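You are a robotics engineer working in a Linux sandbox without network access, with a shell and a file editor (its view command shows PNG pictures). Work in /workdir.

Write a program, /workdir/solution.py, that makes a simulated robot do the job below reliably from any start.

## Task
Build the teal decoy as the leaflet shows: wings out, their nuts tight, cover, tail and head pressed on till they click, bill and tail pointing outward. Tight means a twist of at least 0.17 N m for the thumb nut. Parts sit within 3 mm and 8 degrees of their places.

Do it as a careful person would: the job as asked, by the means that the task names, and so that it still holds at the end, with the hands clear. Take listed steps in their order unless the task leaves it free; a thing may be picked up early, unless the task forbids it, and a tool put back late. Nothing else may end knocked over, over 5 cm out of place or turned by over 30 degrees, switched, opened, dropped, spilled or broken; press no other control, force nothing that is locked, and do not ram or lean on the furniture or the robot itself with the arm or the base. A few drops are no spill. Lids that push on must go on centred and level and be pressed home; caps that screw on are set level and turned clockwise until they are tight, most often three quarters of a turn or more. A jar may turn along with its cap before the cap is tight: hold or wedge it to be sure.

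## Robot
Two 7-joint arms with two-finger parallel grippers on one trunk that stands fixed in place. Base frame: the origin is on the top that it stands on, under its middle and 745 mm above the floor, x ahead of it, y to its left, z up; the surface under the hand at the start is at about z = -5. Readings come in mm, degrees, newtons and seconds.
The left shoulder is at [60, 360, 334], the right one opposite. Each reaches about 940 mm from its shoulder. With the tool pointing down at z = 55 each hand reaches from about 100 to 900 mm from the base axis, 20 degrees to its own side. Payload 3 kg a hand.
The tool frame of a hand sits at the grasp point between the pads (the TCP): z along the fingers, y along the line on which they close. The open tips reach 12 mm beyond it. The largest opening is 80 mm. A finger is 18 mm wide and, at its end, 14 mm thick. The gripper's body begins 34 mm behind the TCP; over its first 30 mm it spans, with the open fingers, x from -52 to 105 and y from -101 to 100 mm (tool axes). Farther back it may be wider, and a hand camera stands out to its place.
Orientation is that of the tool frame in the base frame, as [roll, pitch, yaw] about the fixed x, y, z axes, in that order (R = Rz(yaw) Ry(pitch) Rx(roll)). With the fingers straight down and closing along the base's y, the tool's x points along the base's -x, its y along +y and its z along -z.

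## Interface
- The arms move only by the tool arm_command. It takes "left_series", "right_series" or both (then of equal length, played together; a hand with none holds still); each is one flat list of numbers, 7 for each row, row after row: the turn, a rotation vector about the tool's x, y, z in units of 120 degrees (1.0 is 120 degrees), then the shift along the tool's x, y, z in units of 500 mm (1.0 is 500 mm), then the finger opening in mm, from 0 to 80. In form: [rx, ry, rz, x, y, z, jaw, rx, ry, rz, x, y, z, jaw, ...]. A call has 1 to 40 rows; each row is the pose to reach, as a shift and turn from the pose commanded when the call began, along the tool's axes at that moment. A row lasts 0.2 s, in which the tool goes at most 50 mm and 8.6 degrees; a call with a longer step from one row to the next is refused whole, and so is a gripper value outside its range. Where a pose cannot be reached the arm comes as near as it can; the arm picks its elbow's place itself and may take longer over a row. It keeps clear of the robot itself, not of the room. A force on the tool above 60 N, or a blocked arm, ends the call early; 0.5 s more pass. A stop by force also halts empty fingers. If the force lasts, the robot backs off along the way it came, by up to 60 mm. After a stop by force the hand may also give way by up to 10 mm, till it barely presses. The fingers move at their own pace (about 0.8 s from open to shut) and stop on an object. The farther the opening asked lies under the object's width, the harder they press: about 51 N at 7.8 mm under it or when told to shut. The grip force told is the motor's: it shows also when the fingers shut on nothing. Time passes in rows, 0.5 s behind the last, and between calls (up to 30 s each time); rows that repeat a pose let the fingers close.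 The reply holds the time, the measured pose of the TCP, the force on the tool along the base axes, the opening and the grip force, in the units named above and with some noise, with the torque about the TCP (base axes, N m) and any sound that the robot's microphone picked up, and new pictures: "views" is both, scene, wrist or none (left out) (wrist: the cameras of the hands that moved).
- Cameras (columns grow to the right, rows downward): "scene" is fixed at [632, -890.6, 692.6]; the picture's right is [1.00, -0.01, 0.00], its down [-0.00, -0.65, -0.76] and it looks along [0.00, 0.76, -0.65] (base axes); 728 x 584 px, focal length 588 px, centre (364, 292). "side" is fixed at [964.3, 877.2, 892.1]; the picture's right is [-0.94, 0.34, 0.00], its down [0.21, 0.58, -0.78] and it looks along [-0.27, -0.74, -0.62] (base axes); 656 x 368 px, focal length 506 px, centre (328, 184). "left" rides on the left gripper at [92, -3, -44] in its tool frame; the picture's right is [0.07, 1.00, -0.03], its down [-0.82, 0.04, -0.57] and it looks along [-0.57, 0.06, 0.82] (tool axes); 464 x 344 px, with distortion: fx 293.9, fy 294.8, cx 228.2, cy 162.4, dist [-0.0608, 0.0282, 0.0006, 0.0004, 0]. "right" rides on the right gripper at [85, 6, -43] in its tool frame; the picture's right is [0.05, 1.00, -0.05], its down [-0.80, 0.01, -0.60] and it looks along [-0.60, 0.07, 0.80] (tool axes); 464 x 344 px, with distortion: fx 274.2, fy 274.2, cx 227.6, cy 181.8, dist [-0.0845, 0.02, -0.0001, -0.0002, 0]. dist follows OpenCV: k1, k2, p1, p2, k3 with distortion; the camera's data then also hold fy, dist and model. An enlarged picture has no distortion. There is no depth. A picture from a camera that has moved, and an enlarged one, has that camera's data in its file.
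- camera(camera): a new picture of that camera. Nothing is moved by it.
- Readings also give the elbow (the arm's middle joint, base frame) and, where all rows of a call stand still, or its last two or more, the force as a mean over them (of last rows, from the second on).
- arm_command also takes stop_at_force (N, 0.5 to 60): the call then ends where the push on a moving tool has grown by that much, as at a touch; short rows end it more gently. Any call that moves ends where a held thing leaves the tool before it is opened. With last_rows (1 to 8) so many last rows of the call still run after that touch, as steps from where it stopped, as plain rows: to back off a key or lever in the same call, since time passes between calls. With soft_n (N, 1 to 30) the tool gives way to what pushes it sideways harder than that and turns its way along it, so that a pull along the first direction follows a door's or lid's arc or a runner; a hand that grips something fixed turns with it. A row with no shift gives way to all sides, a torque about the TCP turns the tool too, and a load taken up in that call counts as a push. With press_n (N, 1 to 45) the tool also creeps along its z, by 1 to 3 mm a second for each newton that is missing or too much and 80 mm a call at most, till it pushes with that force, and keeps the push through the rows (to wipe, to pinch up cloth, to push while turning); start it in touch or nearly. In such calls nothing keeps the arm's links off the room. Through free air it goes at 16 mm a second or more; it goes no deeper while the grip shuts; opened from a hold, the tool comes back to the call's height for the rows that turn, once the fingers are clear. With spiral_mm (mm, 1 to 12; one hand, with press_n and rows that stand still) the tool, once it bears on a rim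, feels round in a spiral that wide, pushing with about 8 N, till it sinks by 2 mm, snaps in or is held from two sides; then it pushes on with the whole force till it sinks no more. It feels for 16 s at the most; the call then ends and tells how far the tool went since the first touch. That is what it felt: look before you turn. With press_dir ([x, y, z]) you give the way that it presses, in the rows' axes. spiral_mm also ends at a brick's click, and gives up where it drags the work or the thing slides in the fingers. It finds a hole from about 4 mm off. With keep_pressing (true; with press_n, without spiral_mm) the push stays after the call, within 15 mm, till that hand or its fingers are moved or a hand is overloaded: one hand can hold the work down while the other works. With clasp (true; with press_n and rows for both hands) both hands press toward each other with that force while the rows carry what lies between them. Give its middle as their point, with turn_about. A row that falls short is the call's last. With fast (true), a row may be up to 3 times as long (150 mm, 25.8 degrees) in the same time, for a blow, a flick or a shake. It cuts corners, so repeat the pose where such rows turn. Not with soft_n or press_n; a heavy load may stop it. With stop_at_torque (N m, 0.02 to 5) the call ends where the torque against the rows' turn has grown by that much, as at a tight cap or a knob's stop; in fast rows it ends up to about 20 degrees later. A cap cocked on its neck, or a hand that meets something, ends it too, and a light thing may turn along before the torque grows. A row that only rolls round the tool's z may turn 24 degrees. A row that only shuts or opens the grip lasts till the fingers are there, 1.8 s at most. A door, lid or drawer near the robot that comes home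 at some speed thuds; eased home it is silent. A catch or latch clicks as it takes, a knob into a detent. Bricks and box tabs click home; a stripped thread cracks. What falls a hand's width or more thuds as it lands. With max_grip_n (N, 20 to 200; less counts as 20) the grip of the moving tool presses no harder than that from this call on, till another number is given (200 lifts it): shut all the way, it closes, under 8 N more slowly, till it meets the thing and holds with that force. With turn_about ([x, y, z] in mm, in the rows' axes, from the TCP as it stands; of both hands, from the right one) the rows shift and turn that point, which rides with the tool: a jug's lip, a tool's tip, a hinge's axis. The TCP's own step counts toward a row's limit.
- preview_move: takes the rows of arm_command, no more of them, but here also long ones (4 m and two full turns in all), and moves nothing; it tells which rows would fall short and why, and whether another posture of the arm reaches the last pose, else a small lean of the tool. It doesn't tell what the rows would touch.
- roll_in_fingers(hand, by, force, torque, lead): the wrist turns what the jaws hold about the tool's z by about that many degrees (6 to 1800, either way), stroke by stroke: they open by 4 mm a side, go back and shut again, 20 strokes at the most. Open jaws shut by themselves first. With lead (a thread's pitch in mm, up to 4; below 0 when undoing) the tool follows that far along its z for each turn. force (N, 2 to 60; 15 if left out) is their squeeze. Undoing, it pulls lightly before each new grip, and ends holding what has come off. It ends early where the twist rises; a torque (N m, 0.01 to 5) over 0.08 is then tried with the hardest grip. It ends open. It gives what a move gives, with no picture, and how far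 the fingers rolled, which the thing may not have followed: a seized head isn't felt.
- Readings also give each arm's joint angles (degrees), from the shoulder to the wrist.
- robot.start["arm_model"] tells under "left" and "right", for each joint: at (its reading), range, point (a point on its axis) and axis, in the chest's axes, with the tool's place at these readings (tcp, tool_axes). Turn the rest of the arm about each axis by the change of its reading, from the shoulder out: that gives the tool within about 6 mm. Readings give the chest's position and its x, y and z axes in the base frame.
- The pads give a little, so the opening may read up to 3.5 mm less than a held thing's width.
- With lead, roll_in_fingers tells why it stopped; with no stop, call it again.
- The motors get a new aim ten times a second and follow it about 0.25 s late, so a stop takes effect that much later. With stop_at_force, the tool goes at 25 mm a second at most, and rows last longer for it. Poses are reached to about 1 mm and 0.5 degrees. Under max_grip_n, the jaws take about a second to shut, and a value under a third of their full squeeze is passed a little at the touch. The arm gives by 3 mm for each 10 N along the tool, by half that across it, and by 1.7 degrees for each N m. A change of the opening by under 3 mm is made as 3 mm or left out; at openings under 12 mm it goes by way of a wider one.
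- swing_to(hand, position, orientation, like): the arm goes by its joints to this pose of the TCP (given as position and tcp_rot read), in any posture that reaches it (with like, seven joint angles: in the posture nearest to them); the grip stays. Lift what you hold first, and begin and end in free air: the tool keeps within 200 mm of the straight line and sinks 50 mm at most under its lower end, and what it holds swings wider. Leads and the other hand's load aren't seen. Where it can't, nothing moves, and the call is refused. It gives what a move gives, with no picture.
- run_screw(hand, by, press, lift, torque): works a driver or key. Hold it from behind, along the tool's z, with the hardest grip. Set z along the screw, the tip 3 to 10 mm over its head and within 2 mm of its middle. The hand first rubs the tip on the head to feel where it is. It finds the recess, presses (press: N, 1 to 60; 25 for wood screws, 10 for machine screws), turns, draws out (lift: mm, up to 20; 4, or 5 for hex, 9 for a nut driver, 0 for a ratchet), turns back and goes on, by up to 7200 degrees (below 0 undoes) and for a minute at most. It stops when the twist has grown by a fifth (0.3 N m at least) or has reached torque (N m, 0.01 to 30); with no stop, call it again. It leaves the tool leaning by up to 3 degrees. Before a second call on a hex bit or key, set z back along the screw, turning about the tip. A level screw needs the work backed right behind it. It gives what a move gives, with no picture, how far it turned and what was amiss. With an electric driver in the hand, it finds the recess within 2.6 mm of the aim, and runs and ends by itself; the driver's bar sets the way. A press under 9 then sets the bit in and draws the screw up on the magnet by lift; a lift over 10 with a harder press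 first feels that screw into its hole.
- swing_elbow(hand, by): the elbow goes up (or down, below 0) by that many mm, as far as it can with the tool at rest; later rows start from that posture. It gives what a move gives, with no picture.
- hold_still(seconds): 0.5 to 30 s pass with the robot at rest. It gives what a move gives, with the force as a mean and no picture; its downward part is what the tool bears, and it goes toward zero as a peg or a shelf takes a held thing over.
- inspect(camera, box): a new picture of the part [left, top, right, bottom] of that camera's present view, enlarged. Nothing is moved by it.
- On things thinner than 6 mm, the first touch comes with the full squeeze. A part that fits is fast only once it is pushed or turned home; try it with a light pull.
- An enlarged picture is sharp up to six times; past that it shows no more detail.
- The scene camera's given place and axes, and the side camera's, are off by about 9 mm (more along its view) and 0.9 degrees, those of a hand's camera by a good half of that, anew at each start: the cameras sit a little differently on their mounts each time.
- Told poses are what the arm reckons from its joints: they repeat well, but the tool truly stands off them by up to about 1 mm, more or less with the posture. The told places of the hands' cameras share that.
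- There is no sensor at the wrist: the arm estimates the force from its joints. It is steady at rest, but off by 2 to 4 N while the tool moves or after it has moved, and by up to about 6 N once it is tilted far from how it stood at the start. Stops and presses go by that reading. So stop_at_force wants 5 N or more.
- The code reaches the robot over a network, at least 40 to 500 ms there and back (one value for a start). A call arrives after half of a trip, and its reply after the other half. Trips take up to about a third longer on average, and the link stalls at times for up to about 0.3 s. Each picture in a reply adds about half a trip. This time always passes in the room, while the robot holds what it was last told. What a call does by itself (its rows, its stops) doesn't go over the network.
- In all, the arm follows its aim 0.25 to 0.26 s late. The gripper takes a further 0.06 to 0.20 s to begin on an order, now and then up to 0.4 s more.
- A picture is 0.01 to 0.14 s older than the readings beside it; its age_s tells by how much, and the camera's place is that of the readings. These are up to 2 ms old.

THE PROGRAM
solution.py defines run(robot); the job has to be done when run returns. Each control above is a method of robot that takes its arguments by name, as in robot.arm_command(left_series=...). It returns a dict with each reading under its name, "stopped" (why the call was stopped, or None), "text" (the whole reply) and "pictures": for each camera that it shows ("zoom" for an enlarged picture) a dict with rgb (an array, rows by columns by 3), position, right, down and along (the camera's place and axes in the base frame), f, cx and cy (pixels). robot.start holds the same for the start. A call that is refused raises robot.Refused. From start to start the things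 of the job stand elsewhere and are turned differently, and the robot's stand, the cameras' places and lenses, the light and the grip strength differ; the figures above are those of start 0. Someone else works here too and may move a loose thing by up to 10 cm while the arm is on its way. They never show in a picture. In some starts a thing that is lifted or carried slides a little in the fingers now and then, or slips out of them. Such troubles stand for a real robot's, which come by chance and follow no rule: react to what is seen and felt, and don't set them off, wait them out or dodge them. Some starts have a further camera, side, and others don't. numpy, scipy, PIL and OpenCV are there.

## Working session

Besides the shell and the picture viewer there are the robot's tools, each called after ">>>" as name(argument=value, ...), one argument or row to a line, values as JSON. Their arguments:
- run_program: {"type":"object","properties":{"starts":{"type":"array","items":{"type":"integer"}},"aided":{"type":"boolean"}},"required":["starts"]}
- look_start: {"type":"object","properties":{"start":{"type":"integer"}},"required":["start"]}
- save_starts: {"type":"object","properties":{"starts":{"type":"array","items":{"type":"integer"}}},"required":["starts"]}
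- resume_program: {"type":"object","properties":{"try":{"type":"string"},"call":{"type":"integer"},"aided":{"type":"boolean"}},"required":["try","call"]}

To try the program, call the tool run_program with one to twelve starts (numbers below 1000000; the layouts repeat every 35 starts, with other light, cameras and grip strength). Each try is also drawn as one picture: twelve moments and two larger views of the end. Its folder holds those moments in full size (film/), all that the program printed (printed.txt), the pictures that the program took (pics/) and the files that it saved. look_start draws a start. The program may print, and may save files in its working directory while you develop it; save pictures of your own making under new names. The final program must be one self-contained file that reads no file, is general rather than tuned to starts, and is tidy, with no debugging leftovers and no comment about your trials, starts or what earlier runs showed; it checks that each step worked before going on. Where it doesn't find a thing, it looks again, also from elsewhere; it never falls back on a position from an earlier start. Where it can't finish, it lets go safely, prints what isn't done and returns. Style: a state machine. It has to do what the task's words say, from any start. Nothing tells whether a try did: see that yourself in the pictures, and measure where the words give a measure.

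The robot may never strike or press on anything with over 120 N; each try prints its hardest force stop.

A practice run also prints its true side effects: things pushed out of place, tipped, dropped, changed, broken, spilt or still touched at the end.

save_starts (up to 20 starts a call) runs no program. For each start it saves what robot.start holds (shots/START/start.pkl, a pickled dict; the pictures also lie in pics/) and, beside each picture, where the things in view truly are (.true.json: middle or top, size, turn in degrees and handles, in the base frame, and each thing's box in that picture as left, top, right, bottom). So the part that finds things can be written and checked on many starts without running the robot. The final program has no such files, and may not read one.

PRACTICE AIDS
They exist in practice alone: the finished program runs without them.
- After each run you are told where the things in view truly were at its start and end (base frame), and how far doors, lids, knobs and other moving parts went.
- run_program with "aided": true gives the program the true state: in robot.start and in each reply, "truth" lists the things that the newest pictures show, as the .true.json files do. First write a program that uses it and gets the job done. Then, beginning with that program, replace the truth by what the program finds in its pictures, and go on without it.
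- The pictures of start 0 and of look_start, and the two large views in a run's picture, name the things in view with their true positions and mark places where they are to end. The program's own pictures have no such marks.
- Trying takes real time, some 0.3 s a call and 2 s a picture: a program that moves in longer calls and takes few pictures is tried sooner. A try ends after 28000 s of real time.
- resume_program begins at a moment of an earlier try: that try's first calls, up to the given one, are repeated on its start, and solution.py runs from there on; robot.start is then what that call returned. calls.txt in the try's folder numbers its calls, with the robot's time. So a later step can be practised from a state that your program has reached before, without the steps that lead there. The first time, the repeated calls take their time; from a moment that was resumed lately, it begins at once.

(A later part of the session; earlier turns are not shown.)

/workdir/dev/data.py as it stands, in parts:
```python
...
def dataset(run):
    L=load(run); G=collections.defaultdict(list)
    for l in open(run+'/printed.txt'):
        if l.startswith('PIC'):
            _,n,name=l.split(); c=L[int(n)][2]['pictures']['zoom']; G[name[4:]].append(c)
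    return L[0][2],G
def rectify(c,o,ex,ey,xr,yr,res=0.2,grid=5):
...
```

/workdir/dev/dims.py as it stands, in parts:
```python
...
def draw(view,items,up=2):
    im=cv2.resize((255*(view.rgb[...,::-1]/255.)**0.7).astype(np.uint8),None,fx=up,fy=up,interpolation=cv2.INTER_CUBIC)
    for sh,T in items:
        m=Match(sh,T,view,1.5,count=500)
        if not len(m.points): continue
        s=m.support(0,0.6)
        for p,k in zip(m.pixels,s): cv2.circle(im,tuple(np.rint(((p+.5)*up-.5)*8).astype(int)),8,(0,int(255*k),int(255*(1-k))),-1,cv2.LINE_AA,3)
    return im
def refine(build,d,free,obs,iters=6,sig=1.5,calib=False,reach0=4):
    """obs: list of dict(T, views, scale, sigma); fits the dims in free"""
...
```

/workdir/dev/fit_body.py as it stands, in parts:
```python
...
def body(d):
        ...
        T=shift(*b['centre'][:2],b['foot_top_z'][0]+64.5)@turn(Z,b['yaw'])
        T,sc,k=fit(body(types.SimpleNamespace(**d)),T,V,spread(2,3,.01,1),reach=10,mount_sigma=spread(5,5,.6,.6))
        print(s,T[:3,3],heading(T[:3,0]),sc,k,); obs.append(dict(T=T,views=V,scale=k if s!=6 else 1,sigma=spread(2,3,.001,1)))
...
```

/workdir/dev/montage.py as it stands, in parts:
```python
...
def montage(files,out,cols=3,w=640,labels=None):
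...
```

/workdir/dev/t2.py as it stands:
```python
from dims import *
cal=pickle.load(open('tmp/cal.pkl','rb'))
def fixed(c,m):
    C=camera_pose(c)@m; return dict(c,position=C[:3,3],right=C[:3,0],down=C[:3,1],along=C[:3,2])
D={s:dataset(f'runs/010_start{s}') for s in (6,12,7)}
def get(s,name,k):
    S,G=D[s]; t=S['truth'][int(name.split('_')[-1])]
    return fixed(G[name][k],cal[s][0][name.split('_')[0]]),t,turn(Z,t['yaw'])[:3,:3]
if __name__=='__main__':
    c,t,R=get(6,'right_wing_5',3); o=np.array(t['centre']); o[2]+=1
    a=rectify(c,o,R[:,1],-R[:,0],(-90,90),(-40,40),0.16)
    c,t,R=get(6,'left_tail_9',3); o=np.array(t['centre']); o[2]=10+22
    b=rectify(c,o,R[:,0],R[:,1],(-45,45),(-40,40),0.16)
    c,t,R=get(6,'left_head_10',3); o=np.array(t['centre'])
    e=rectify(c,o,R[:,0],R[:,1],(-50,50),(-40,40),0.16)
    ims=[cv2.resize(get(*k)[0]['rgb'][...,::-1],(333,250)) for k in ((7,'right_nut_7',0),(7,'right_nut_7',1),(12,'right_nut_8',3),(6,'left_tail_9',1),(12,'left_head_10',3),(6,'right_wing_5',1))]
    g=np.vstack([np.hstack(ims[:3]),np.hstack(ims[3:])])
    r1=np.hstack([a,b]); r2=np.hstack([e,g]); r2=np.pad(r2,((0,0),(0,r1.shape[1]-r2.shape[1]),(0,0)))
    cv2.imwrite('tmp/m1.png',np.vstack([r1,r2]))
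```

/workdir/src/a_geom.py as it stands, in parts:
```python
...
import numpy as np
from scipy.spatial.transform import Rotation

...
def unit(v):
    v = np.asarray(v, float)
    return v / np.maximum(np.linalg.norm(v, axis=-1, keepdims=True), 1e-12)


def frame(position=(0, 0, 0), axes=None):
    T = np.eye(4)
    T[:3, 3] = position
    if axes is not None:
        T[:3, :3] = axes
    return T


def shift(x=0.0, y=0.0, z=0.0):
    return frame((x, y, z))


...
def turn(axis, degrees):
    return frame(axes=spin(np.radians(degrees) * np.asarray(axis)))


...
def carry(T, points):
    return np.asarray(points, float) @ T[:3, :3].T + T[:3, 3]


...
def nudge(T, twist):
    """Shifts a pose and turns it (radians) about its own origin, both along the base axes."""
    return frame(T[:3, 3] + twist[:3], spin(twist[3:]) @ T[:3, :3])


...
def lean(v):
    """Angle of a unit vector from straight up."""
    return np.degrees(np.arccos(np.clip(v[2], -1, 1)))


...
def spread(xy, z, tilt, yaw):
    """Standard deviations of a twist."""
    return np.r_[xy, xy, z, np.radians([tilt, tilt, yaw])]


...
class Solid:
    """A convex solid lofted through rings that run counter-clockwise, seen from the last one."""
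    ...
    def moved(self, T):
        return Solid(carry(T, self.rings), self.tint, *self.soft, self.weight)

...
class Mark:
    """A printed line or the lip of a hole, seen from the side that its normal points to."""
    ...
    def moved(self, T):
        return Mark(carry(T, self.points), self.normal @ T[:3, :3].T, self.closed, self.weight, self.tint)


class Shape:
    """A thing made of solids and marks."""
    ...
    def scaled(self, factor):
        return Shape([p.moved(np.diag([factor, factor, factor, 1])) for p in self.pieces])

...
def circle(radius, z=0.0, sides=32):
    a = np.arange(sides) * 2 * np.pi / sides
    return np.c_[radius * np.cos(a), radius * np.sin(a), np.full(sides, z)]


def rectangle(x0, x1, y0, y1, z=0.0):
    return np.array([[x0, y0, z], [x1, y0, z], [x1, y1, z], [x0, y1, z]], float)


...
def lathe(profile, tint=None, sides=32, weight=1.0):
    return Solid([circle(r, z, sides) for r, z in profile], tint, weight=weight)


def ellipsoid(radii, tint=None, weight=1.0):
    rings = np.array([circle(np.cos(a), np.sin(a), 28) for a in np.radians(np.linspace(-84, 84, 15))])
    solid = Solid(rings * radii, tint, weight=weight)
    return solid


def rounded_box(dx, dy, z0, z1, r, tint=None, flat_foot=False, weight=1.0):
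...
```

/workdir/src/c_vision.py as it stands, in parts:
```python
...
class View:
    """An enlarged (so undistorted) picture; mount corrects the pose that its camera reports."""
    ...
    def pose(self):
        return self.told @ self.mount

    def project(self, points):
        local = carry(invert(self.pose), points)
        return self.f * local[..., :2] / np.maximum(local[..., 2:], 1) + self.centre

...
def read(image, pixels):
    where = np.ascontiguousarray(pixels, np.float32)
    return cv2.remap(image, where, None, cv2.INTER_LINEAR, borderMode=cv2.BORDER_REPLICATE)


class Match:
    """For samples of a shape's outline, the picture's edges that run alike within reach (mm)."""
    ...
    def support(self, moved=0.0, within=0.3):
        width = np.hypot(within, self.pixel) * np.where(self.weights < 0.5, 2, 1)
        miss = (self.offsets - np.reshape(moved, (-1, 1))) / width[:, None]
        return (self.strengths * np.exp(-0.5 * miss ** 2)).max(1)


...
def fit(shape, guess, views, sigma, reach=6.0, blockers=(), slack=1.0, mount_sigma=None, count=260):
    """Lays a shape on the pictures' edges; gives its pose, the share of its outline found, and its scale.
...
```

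View /workdir/tmp/m1.png

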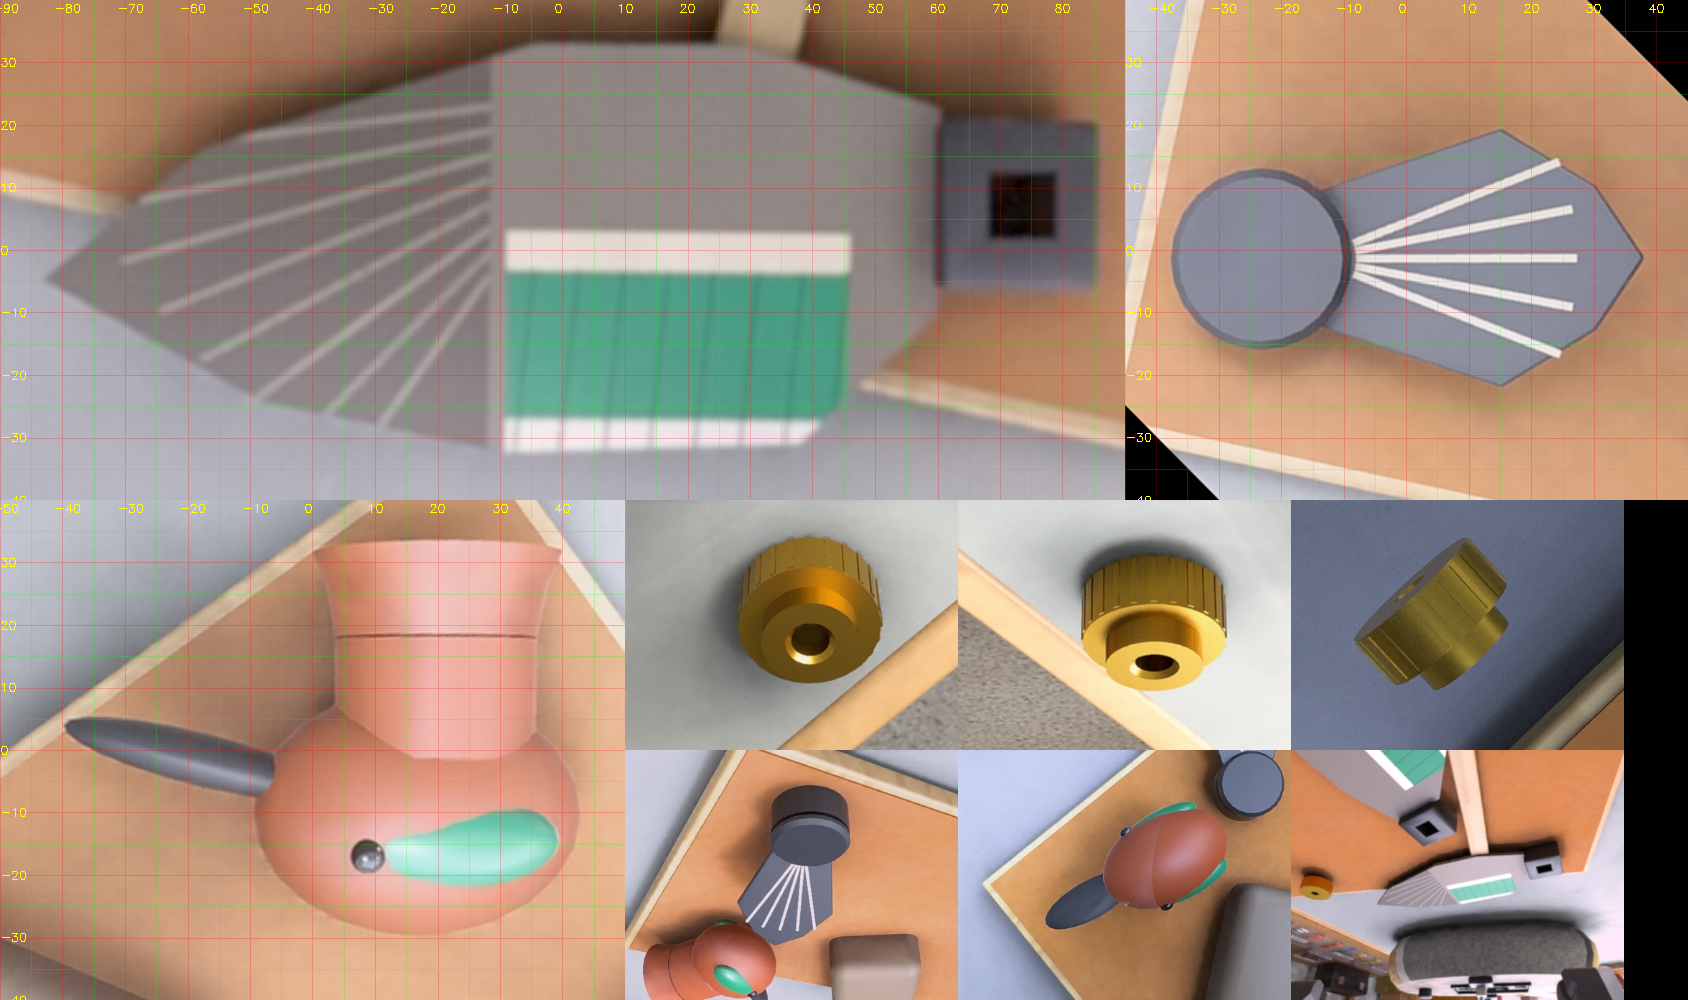

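```bash
cd /workdir && sed -i 's/^from scipy.spatial.transform/from scipy.optimize import least_squares\nfrom scipy.spatial.transform/' src/a_geom.py && cat >> src/c_vision.py <<'E'


def calibrate(shape, guess, views):
    """Finds the cameras' mounts (in place) from pictures of a level thing; gives its pose, merit and scale."""
    mounts = list({id(v.mount): v.mount for v in views}.values())
    mount_sigma = spread(5, 6, 0.6, 0.6)
    keys = np.array([[60, 0, 0], [-60, 0, 0], [0, 40, 10], [0, -40, 10]])
    fits = [fit(shape, guess, [v], spread(6, 6, 0.5, 1.5), reach=14)[0] for v in views]
    fits = [fit(shape, T, [v], spread(8, 8, 0.5, 1), reach=4) for v, (T) in zip(views, fits)]
    seen = [(v, v.project(carry(T, keys)), merit) for v, (T, merit, _) in zip(views, fits)]
    sigma = np.r_[spread(20, 20, 0.01, 5), 0.03, np.tile(mount_sigma, len(mounts))]

    def misses(x):
        for mount, twist in zip(mounts, x[7:].reshape(-1, 6)):
            mount[:] = nudge(np.eye(4), twist)
        points = carry(nudge(guess, x[:6]), keys * (1 + x[6]))
        return np.r_[np.ravel([(v.project(points) - pixels) * 1000 / v.f * merit for v, pixels, merit in seen]),
                     x / sigma]

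    x = least_squares(misses, np.zeros(len(sigma)), x_scale=sigma, loss='soft_l1').x
    misses(x)
    T, merit, scale = fit(shape.scaled(1 + x[6]), nudge(guess, x[:6]), views, spread(2, 2, 0.01, 1), reach=2,
                          mount_sigma=mount_sigma)
    return T, merit, scale * (1 + x[6])
E
python3 - <<'E'
s=open('dev/fit_body.py').read()
s=s.replace("fit(body(types.SimpleNamespace(**d)),T,V,spread(2,3,.01,1),reach=10,mount_sigma=spread(5,5,.6,.6))","calibrate(body(types.SimpleNamespace(**d)),T,V)")
open('dev/fit_body.py','w').write(s)
E
time python3 dev/fit_body.py
cat > dev/fit_parts.py <<'E'
from t2 import *
NS=lambda d:types.SimpleNamespace(**d)
def views(s,name): return [View(c,cal[s][0][name.split('_')[0]]) for c in D[s][1][name]]
def box(d): return Shape([rounded_box(d.dx,d.dy,0,d.h,d.r,d.tint if hasattr(d,'tint') else None)])
def nut(d): return Shape([lathe([(d.r,d.z),(d.r,d.h)]),lathe([(d.c,0),(d.c,d.z)]),Mark(circle(d.hole,d.h),Z,tint='ink'),Mark(circle(d.cs,0),-Z)])
def cover(d): return Shape([rounded_box(d.dx,d.dy,0,d.h,d.r)])
def wing(d,m=-1):
    o=np.array([[getattr(d,f'c{i}'),m*getattr(d,f's{i}')] for i in range(9)])[::-m]
    P=[rounded_box(d.hx,d.hy,0,d.hh,d.hr),Mark(rectangle(-d.ho,d.ho,-d.ho,d.ho,d.hh),Z,tint='ink'),Solid([np.c_[o,np.full(9,z)] for z in (d.z0,d.z1)]),
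       Mark(rectangle(d.g1,d.g2,m*d.ga,m*d.gb,d.z1),Z,tint='green'),Mark([[d.g1,m*d.ga,d.z1],[d.g0,m*d.ga,d.z1],[d.g0,m*d.gb,d.z1],[d.g1,m*d.gb,d.z1]],Z,closed=False)]
    return Shape(P)
def tail(d):
    o=np.array([[d.x0,-d.y0],[d.x1,-d.y1],[d.x2,-d.y2],[d.x3,0],[d.x2,d.y2],[d.x1,d.y1],[d.x0,d.y0]]); z=d.za+(d.zb-d.za)*o[:,0]/60
    return Shape([lathe([(d.r,0),(d.r,d.hc),(d.r2,d.h)]),Solid([np.c_[o,z-d.t],np.c_[o,z]])])
def head(d):
    P=[lathe([(d.r0,0),(d.r1,6)]),lathe([(d.r1,6),(d.r2,d.z2)]),lathe([(d.r2,d.z2),(d.r3,34)]),ellipsoid([d.a,d.b,d.c]).moved(shift(d.sx,0,d.sz)),
       ellipsoid([d.bc,d.bb,d.ba],'ink').moved(shift(d.bx,0,d.bz)@turn(Y,90-d.bt))]
    for s in (1,-1):
        P.append(ellipsoid([d.er]*3,'ink').moved(shift(d.ex,s*d.ey,d.ez)))
    return Shape(P)
def go(build,d,names,free=None,rot=lambda t:np.eye(4),show=None):
    obs=[]; sh=build(NS(d))
    for s,name in names:
        t=D[s][0]['truth'][int(name.split('_')[-1])]; V=views(s,name); k=cal[s][1]; ss=sh.scaled(k)
        rs=rot(t); rs=rs if isinstance(rs,list) else [rs]
        flat=t['tilt'] in (0,90,180)
        T,sc,_=max([fit(ss,shift(*t['centre'])@turn(Z,t['yaw'])@r@frame(-ss.middle),V,spread(1,1,.1 if flat else 5,1.5),reach=4) for r in rs],key=lambda r:r[1])
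        print(' ',s,name,'%.2f'%sc,carry(T,ss.middle)-t['centre'],'%.1f'%lean(T[:3,2]),end=';')
        obs.append(dict(T=T,views=V,scale=k,sigma=spread(2,2,.05 if flat else 2,2)))
    print(); d=refine(build,d,free or list(d),obs,iters=8,sig=1,reach0=3)
    sh=build(NS(d))
    for i,j in show or []: o=obs[i]; PICS.append(draw(o['views'][j],[(sh.scaled(o['scale']),o['T'])]))
    return d,obs
PICS=[]
if __name__=='__main__':
    S3=(6,12,7); R={}
    for n,d in (('left_pack_1',dict(dx=30,dy=28,h=56,r=1.5)),('left_motor_2',dict(dx=27,dy=32.6,h=44.3,r=1.5)),('left_receiver_3',dict(dx=13.6,dy=25,h=34.8,r=1.5))):
        R[n]=go(box,d,[(s,n) for s in S3])
    R['cover']=go(cover,dict(dx=104,dy=50,h=23,r=6),[(s,'left_cover_6') for s in S3],show=[(0,1),(2,1)])
    R['nut']=go(nut,dict(r=11.8,z=5,h=14,c=7.3,hole=3.1,cs=3.9),[(s,f'right_nut_{i}') for s in S3 for i in (7,8)],rot=lambda t:[turn(X,t['tilt'])] if t['tilt']!=90 else [turn(Z,a)@turn(X,90) for a in range(0,360,5)],show=[(3,0)])
    o=[(12,-16),(47,-25.8),(77,-26),(129,-9.5),(155.5,11.8),(123,30.5),(84,39.3),(34,38),(12,18)]
    d=dict(hx=26,hy=23,hh=13.5,hr=1.5,ho=5.2,z0=5.5,z1=8,g0=4.3,g1=10.7,g2=34.2,ga=26.5,gb=81.5)
    for i,(s,c) in enumerate(o): d[f's{i}']=s; d[f'c{i}']=c
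    R['wing']=go(wing,d,[(s,'right_wing_5') for s in S3],show=[(0,0)])
    R['tail']=go(tail,dict(r=14.4,hc=18,r2=13.2,h=19.5,x0=8,y0=10.3,x1=38.5,y1=20.6,x2=54,y2=11.5,x3=62,za=14,zb=29,t=2.5),[(s,'left_tail_9') for s in S3],show=[(0,1),(1,0)])
    R['head']=go(head,dict(r0=19.3,r1=17,r2=15.7,z2=14,r3=15.3,a=26,b=18,c=19.3,sx=-3.3,sz=43.3,ba=22,bb=8.5,bc=4.2,bx=-39,bz=33.7,bt=13,er=2.6,ex=-11,ey=15.5,ez=49),[(s,'left_head_10') for s in S3],rot=lambda t:[turn(X,t['tilt']),turn(X,-t['tilt'])],show=[(0,0),(1,1),(2,2)])
    montage(PICS,'tmp/m1.png',3,620)
    ims=[]
    for n in ('left_pack_1','left_motor_2','left_receiver_3'):
        d,obs=R[n]
        for ax,sg in ((0,1),(0,-1),(1,1),(1,-1)):
            o,v=max([(o,v) for o in obs for v in o['views']],key=lambda p:sg*unit(p[1].pose[:3,3]-p[0]['T'][:3,3])@p[0]['T'][:3,ax])
            T=o['T']; k=o['scale']; C=v.pose; c=dict(rgb=v.rgb,f=v.f,cx=v.centre[0]+.5,cy=v.centre[1]+.5,position=C[:3,3],right=C[:3,0],down=C[:3,1],along=C[:3,2])
            nrm=sg*T[:3,ax]; ims.append(rectify(c,T[:3,3]+nrm*k*(d['dx'],d['dy'])[ax]/2,k*np.cross(Z,nrm),k*Z,(-19,19),(-2,60),0.13))
    montage(ims,'tmp/m2.png',6,290)
E
time python3 dev/fit_parts.py
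```

```text
6 [586.69  42.41  60.26] 159.9528236600194 0.3297715458215066 0.9948034015361072
12 [589.32  81.49  67.16] 95.5657496171288 0.4233392772171094 1.0228401623190957
7 [602.03 -18.85  58.53] 19.39445417409574 0.6341522995801604 1.0034511345762516
support 0.487 station sd [0.21 0.26 0.28] [0.03 0.03 0.02]
{'n': 25.09, 'hx': -1.31, 'k0': 86.6, 'k1': 95.88, 'zm': -33.71, 'k2': 97.62, 'k3': 88.96, 'b0': -43.43, 'b1': -12.94, 'bw': 14.25, 'm0': -6.42, 'm1': 21.2, 'mw': 16.62, 'r0': 29.11, 'r1': 43.32, 'rw': 12.76, 'rx': 47.98, 'ry': 20.91, 'rt': 1.06, 'rh': 3.14, 'px': -8.91, 'py': 43.24, 'pbx': 26.69, 'pby': 22.85, 'pbh': 8.02, 'pbr': 2.07, 'sq': 10.02, 'sqh': 19.68, 'st': 2.7, 'sth': 32.82, 'hr': 8.43, 'hc': 10.14, 'hr2': 7.15, 'hh': 11.68, 'hpx': -85.86, 'tr': 5.54, 'tc': 10.07, 'tr2': 4.24, 'th': 11.54, 'tpx': 85.19}
[586.12  41.81  60.17] 159.90462976007964 0.9999999992657524 [array([ 0.43,  0.54, -5.17,  0.2 , -0.43,  0.2 ]), array([ 0.26, -7.35, -3.67,  0.15, -0.03, -0.07])]
[589.42  81.88  66.87] 96.02105667843011 1.0235485024091706 [array([-1.76,  1.69,  0.16,  0.4 , -0.02, -0.12]), array([ 1.01,  2.62,  5.55,  0.11,  0.68, -0.47])]
[602.36 -18.73  58.55] 19.40799457518861 0.9930050090731165 [array([ 0.02,  1.67,  2.56, -0.23, -0.02, -0.44]), array([-2.35, -2.13, -5.15, -0.3 , -0.09,  0.25])]
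  6 left_pack_1 0.81 [-0.45 -0.5  -1.63] 0.1;  12 left_pack_1 0.77 [-0.24 -0.17  1.64] 0.1;  7 left_pack_1 0.79 [-0.63  0.07 -1.28] 0.0;
support 0.676 station sd [0.38 0.39 0.4 ] [0.04 0.04 0.03]
{'dx': 28.98, 'dy': 27.11, 'h': 55.17, 'r': 0.06}
  6 left_motor_2 0.77 [-0.84 -0.96 -1.37] 0.0;  12 left_motor_2 0.72 [0.37 0.52 1.14] 0.1;  7 left_motor_2 0.80 [-0.83  0.13 -0.44] 0.2;
support 0.714 station sd [0.43 0.34 0.72] [0.03 0.05 0.03]
{'dx': 26.29, 'dy': 32.19, 'h': 43.51, 'r': 0.01}
  6 left_receiver_3 0.76 [-1.02 -0.46 -2.11] 0.0;  12 left_receiver_3 0.82 [-0.1  -0.68  1.05] 0.0;  7 left_receiver_3 0.85 [-0.79 -0.3  -1.5 ] 0.0;
support 0.693 station sd [0.45 0.39 0.31] [0.05 0.04 0.02]
{'dx': 13.34, 'dy': 24.93, 'h': 34.53, 'r': 1.36}
  6 left_cover_6 0.55 [-0.68 -0.86 -3.91] 0.1;  12 left_cover_6 0.54 [ 0.25  0.77 -0.24] 0.1;  7 left_cover_6 0.62 [-0.19  0.69 -1.69] 6.8;
support 0.606 station sd [0.59 0.4  0.19] [0.04 0.05 0.04]
{'dx': 103.6, 'dy': 50.03, 'h': 28.85, 'r': 8.27}
  6 right_nut_7 0.58 [-0.56 -0.07  0.03] 0.1;  6 right_nut_8 0.51 [-0.35 -0.04  0.06] 0.1;  12 right_nut_7 0.51 [-0.1  -0.24  4.68] 0.1;  12 right_nut_8 0.44 [-0.15 -0.43  2.76] 90.0;  7 right_nut_7 0.47 [-0.75  0.27  1.3 ] 180.0;  7 right_nut_8 0.62 [-0.69  0.52  1.73] 0.1;
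support 0.620 station sd [0.38 0.35 0.27] [0.04 0.04 0.03]
{'r': 12.05, 'z': 4.78, 'h': 14.39, 'c': 8.19, 'hole': 3.14, 'cs': 4.18}
  6 right_wing_5 0.68 [-0.08 -0.77 -1.16] 0.1;  12 right_wing_5 0.67 [-0.5   0.47  2.54] 0.2;  7 right_wing_5 0.71 [-0.88 -0.28 -0.42] 3.3;
support 0.728 station sd [0.45 0.35 0.3 ] [0.04 0.05 0.03]
{'hx': 26.68, 'hy': 24.43, 'hh': 13.37, 'hr': 1.26, 'ho': 5.32, 'z0': 7.8, 'z1': 7.98, 'g0': 4.69, 'g1': 11.01, 'g2': 34.77, 'ga': 25.98, 'gb': 80.83, 's0': 11.66, 'c0': -15.73, 's1': 44.58, 'c1': -25.47, 's2': 77.05, 'c2': -25.34, 's3': 129.59, 'c3': -8.33, 's4': 155.99, 'c4': 12.84, 's5': 121.39, 'c5': 31.91, 's6': 81.99, 'c6': 40.33, 's7': 33.56, 'c7': 38.61, 's8': 11.59, 'c8': 17.61}
  6 left_tail_9 0.46 [-0.76 -0.23 -1.57] 0.1;  12 left_tail_9 0.47 [0.43 0.32 2.06] 0.1;  7 left_tail_9 0.49 [-0.87  0.25  0.99] 0.1;
support 0.708 station sd [0.47 0.44 0.25] [0.05 0.05 0.02]
{'r': 15.3, 'hc': 15.64, 'r2': 13.76, 'h': 17.38, 'x0': 7.79, 'y0': 10.98, 'x1': 40.06, 'y1': 20.98, 'x2': 54.68, 'y2': 11.51, 'x3': 62.02, 'za': 9.93, 'zb': 29.02, 't': 0.02}
  6 left_head_10 0.41 [-1.22 -1.03 -1.01] 94.8;  12 left_head_10 0.41 [0.33 0.03 2.21] 0.0;  7 left_head_10 0.47 [-1.08  0.25  0.9 ] 94.7;
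support 0.530 station sd [0.43 0.4  0.21] [0.05 0.04 0.02]
{'r0': 20.12, 'r1': 17.6, 'r2': 16.22, 'z2': 14.09, 'r3': 16.45, 'a': 26.75, 'b': 18.24, 'c': 20.15, 'sx': -2.86, 'sz': 42.34, 'ba': 22.35, 'bb': 8.02, 'bc': 4.25, 'bx': -38.74, 'bz': 33.68, 'bt': 13.87, 'er': 2.72, 'ex': -11.34, 'ey': 15.54, 'ez': 47.25}
real	0m22.459s
user	0m34.441s
sys	0m1.102s

real	0m23.939s
user	0m41.537s
sys	0m0.816s
```

View /workdir/tmp/m1.png

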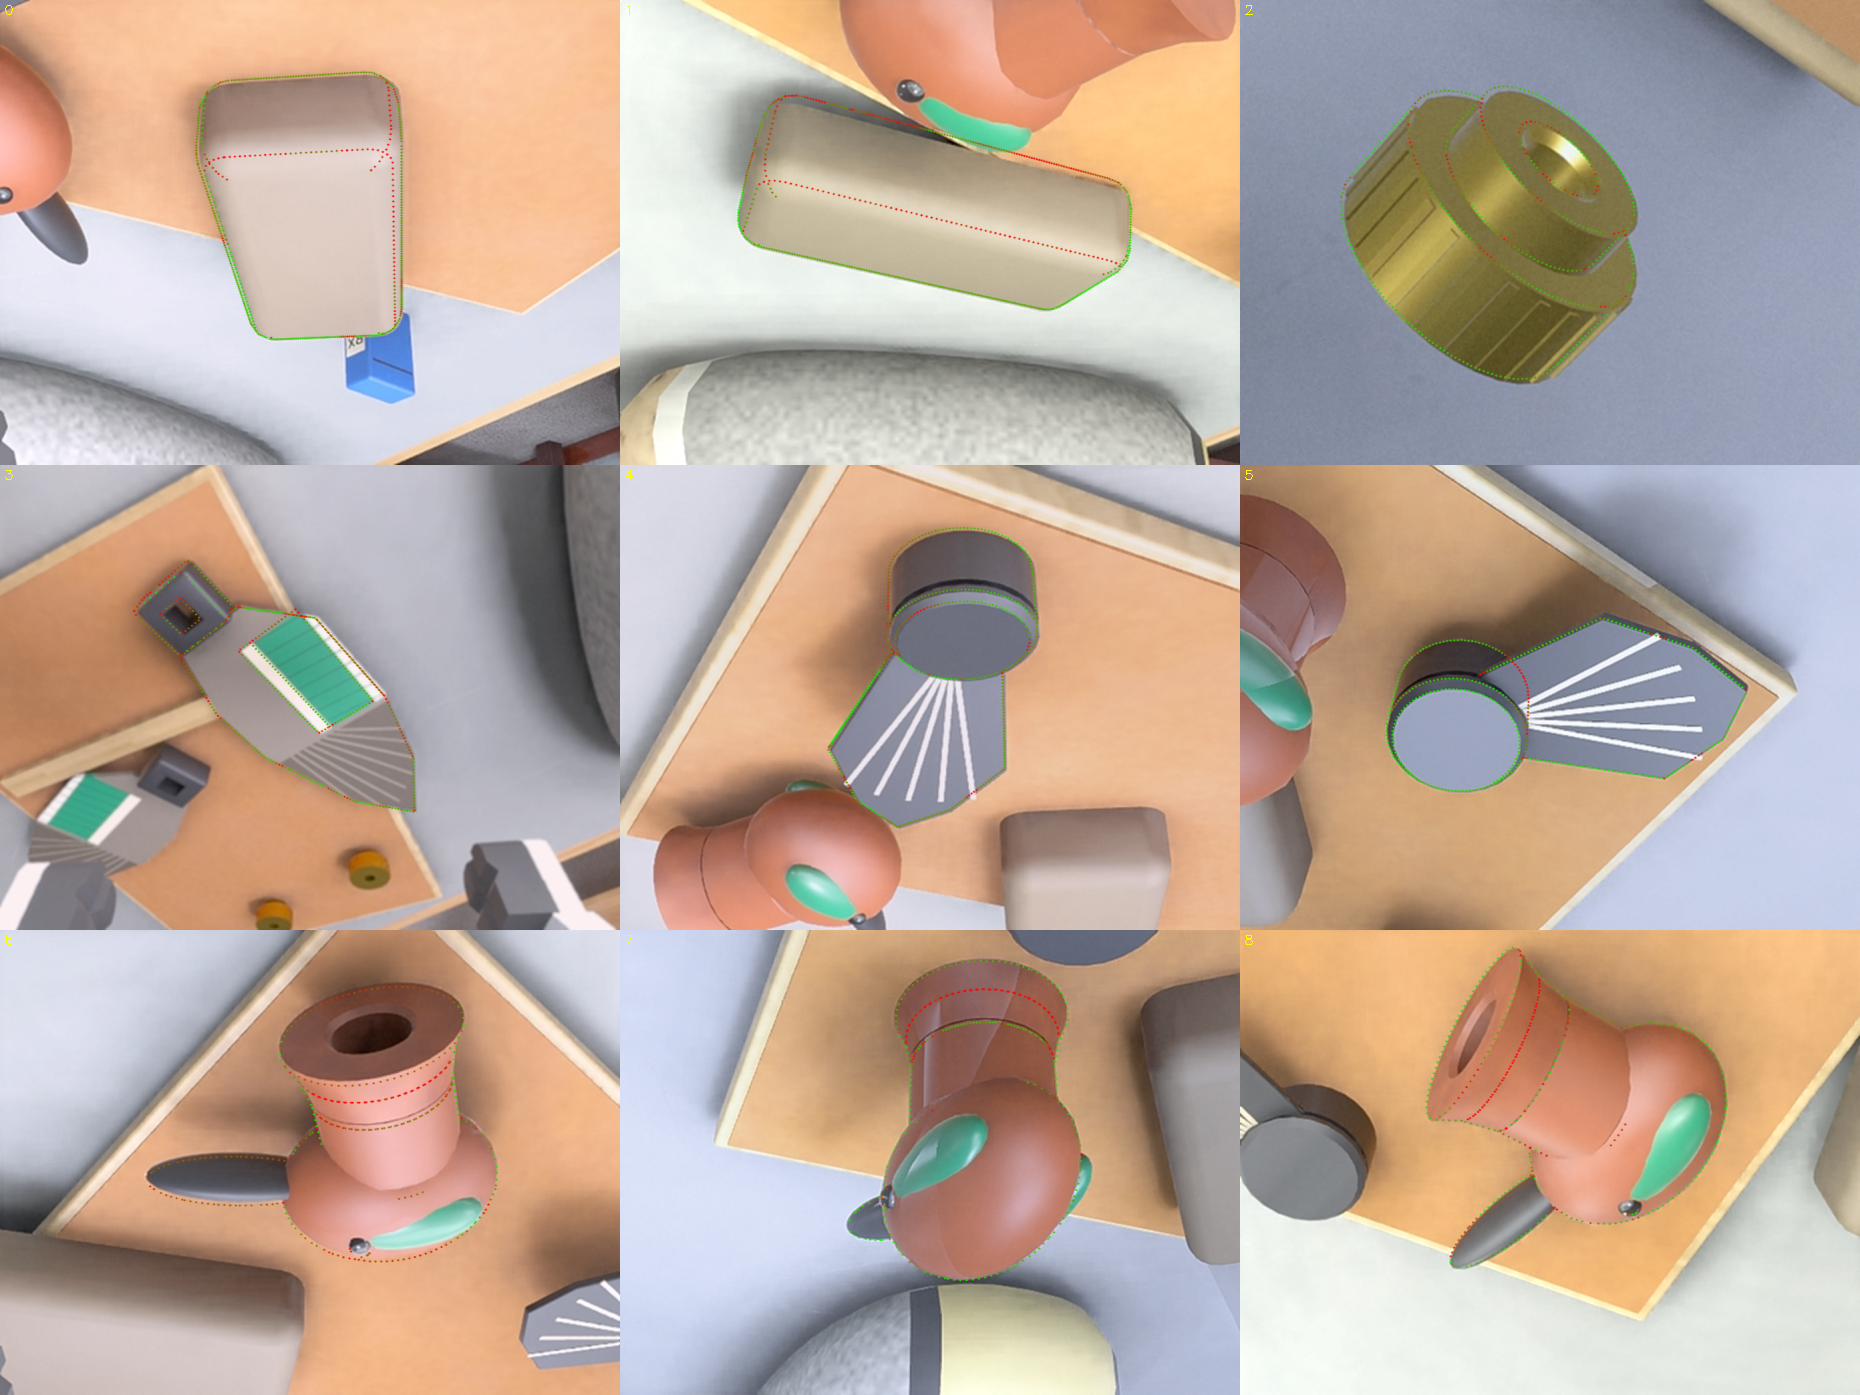

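View /workdir/tmp/m2.png

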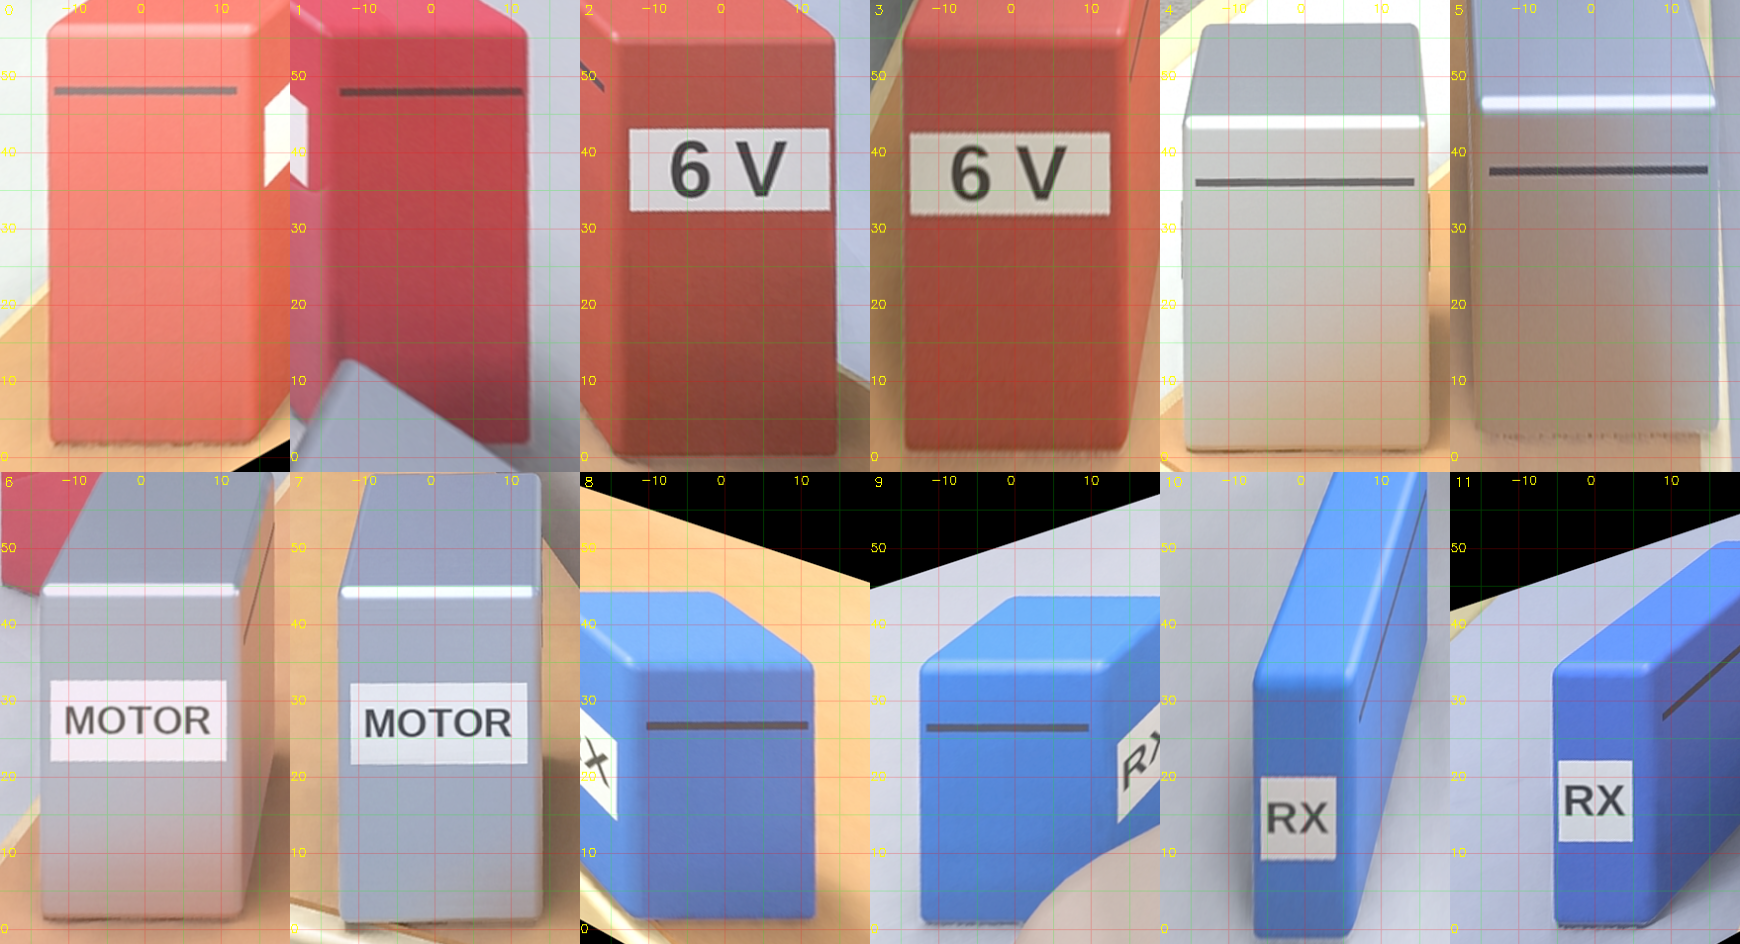

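```bash
cd /workdir && cat > dev/t3.py <<'E'
from fit_body import *
sh=body(types.SimpleNamespace(**d))
ims=[]
for s in (6,12,7):
    S,G=dataset(f'runs/010_start{s}'); b=S['truth'][0]; M={h:np.eye(4) for h in HANDS}
    V=[View(c,M[h]) for h in HANDS for c in G[h+'_body']]
    T0=shift(*b['centre'][:2],b['foot_top_z'][0]+64.5)@turn(Z,b['yaw'])
    out=[]
    for i,v in enumerate(V):
        T,a,_=fit(sh,T0,[v],spread(6,6,.5,1.5),reach=14); T,c,_=fit(sh,T,[v],spread(8,8,.5,1),reach=4)
        out.append(c)
        if s==6 and i in (1,3): ims.append(draw(v,[(sh,T)]))
    print(np.array(out))
montage(ims,'tmp/m1.png',2,700)
E
python3 dev/t3.py
```

```text
[0.3  0.32 0.34 0.36 0.41 0.42 0.29 0.37 0.25 0.32 0.35 0.37 0.27 0.34 0.27 0.33 0.43 0.43 0.28 0.29 0.27 0.33 0.32 0.31]
[0.32 0.36 0.45 0.49 0.58 0.55 0.39 0.37 0.49 0.49 0.34 0.39 0.32 0.34 0.34 0.36 0.5  0.52 0.4  0.44 0.48 0.51 0.31 0.38]
[0.57 0.61 0.67 0.68 0.6  0.63 0.64 0.67 0.61 0.6  0.63 0.71 0.57 0.62 0.59 0.64 0.63 0.68 0.63 0.68 0.63 0.65 0.58 0.65]
```

View /workdir/tmp/m1.png

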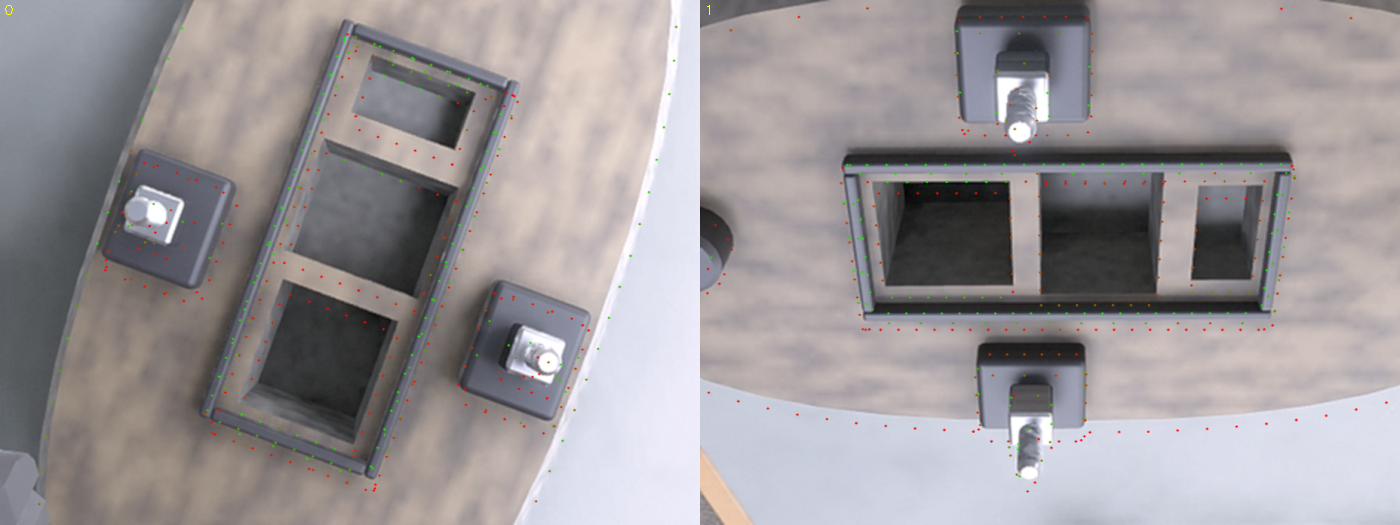

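```bash
cd /workdir && cat > dev/t3.py <<'E'
from fit_body import *
sh=body(types.SimpleNamespace(**d)); sh0=body(types.SimpleNamespace(**d)); sh0.contrast=sh0.contrast*0
for s in (6,12,7):
    S,G=dataset(f'runs/010_start{s}'); b=S['truth'][0]; M={h:np.eye(4) for h in HANDS}
    V=[View(c,M[h]) for h in HANDS for c in G[h+'_body']]
    T0=shift(*b['centre'][:2],b['foot_top_z'][0]+64.5)@turn(Z,b['yaw'])
    for i,v in enumerate(V[:4]):
        T,a,_=fit(sh0,T0,[v],spread(6,6,.5,1.5),reach=14); T,c,_=fit(sh0,T,[v],spread(8,8,.5,1),reach=4)
        print(s,i,'%.2f %.2f'%(a,c),'%.2f %.2f'%(Match(sh0,T,v,2).support().mean(),Match(sh,T,v,2).support().mean()),T[:3,3]-T0[:3,3],read(v.smooth,v.project(carry(T,[[60,0,0],[2,43,7.8],[-28,0,0]]))[None]).astype(int).tolist())
E
python3 dev/t3.py
```

```text
6 0 0.57 0.58 0.60 0.39 [-3.54  0.44 -5.29] [[[117, 106, 101], [43, 43, 53], [20, 21, 21]]]
6 1 0.65 0.65 0.68 0.45 [-3.19  1.84 -5.24] [[[168, 152, 147], [63, 65, 77], [28, 28, 29]]]
6 2 0.66 0.68 0.69 0.44 [-2.83  2.01 -5.24] [[[117, 108, 108], [83, 85, 100], [14, 14, 13]]]
6 3 0.65 0.66 0.67 0.38 [-2.74  2.25 -5.14] [[[150, 139, 139], [110, 113, 134], [23, 23, 23]]]
12 0 0.62 0.61 0.63 0.41 [1.11 2.37 8.27] [[[149, 150, 161], [79, 86, 108], [52, 57, 67]]]
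12 1 0.73 0.74 0.75 0.48 [0.82 2.36 7.24] [[[181, 182, 196], [98, 106, 133], [66, 72, 84]]]
12 2 0.65 0.65 0.66 0.50 [-2.46 -1.12  7.05] [[[148, 149, 160], [114, 124, 150], [8, 9, 10]]]
12 3 0.73 0.73 0.72 0.54 [-2.56 -1.48  7.41] [[[174, 174, 189], [150, 162, 193], [15, 17, 18]]]
7 0 0.58 0.57 0.60 0.59 [-1.9   0.07  0.67] [[[117, 108, 95], [95, 98, 102], [60, 61, 60]]]
7 1 0.65 0.65 0.65 0.62 [-2.43  1.16 -0.27] [[[113, 104, 92], [94, 97, 101], [60, 61, 60]]]
7 2 0.68 0.68 0.72 0.72 [-0.94 -1.12 -1.66] [[[141, 134, 122], [131, 135, 138], [13, 13, 10]]]
7 3 0.68 0.68 0.71 0.70 [-0.88 -1.07 -1.35] [[[154, 146, 135], [146, 149, 152], [18, 17, 15]]]
```

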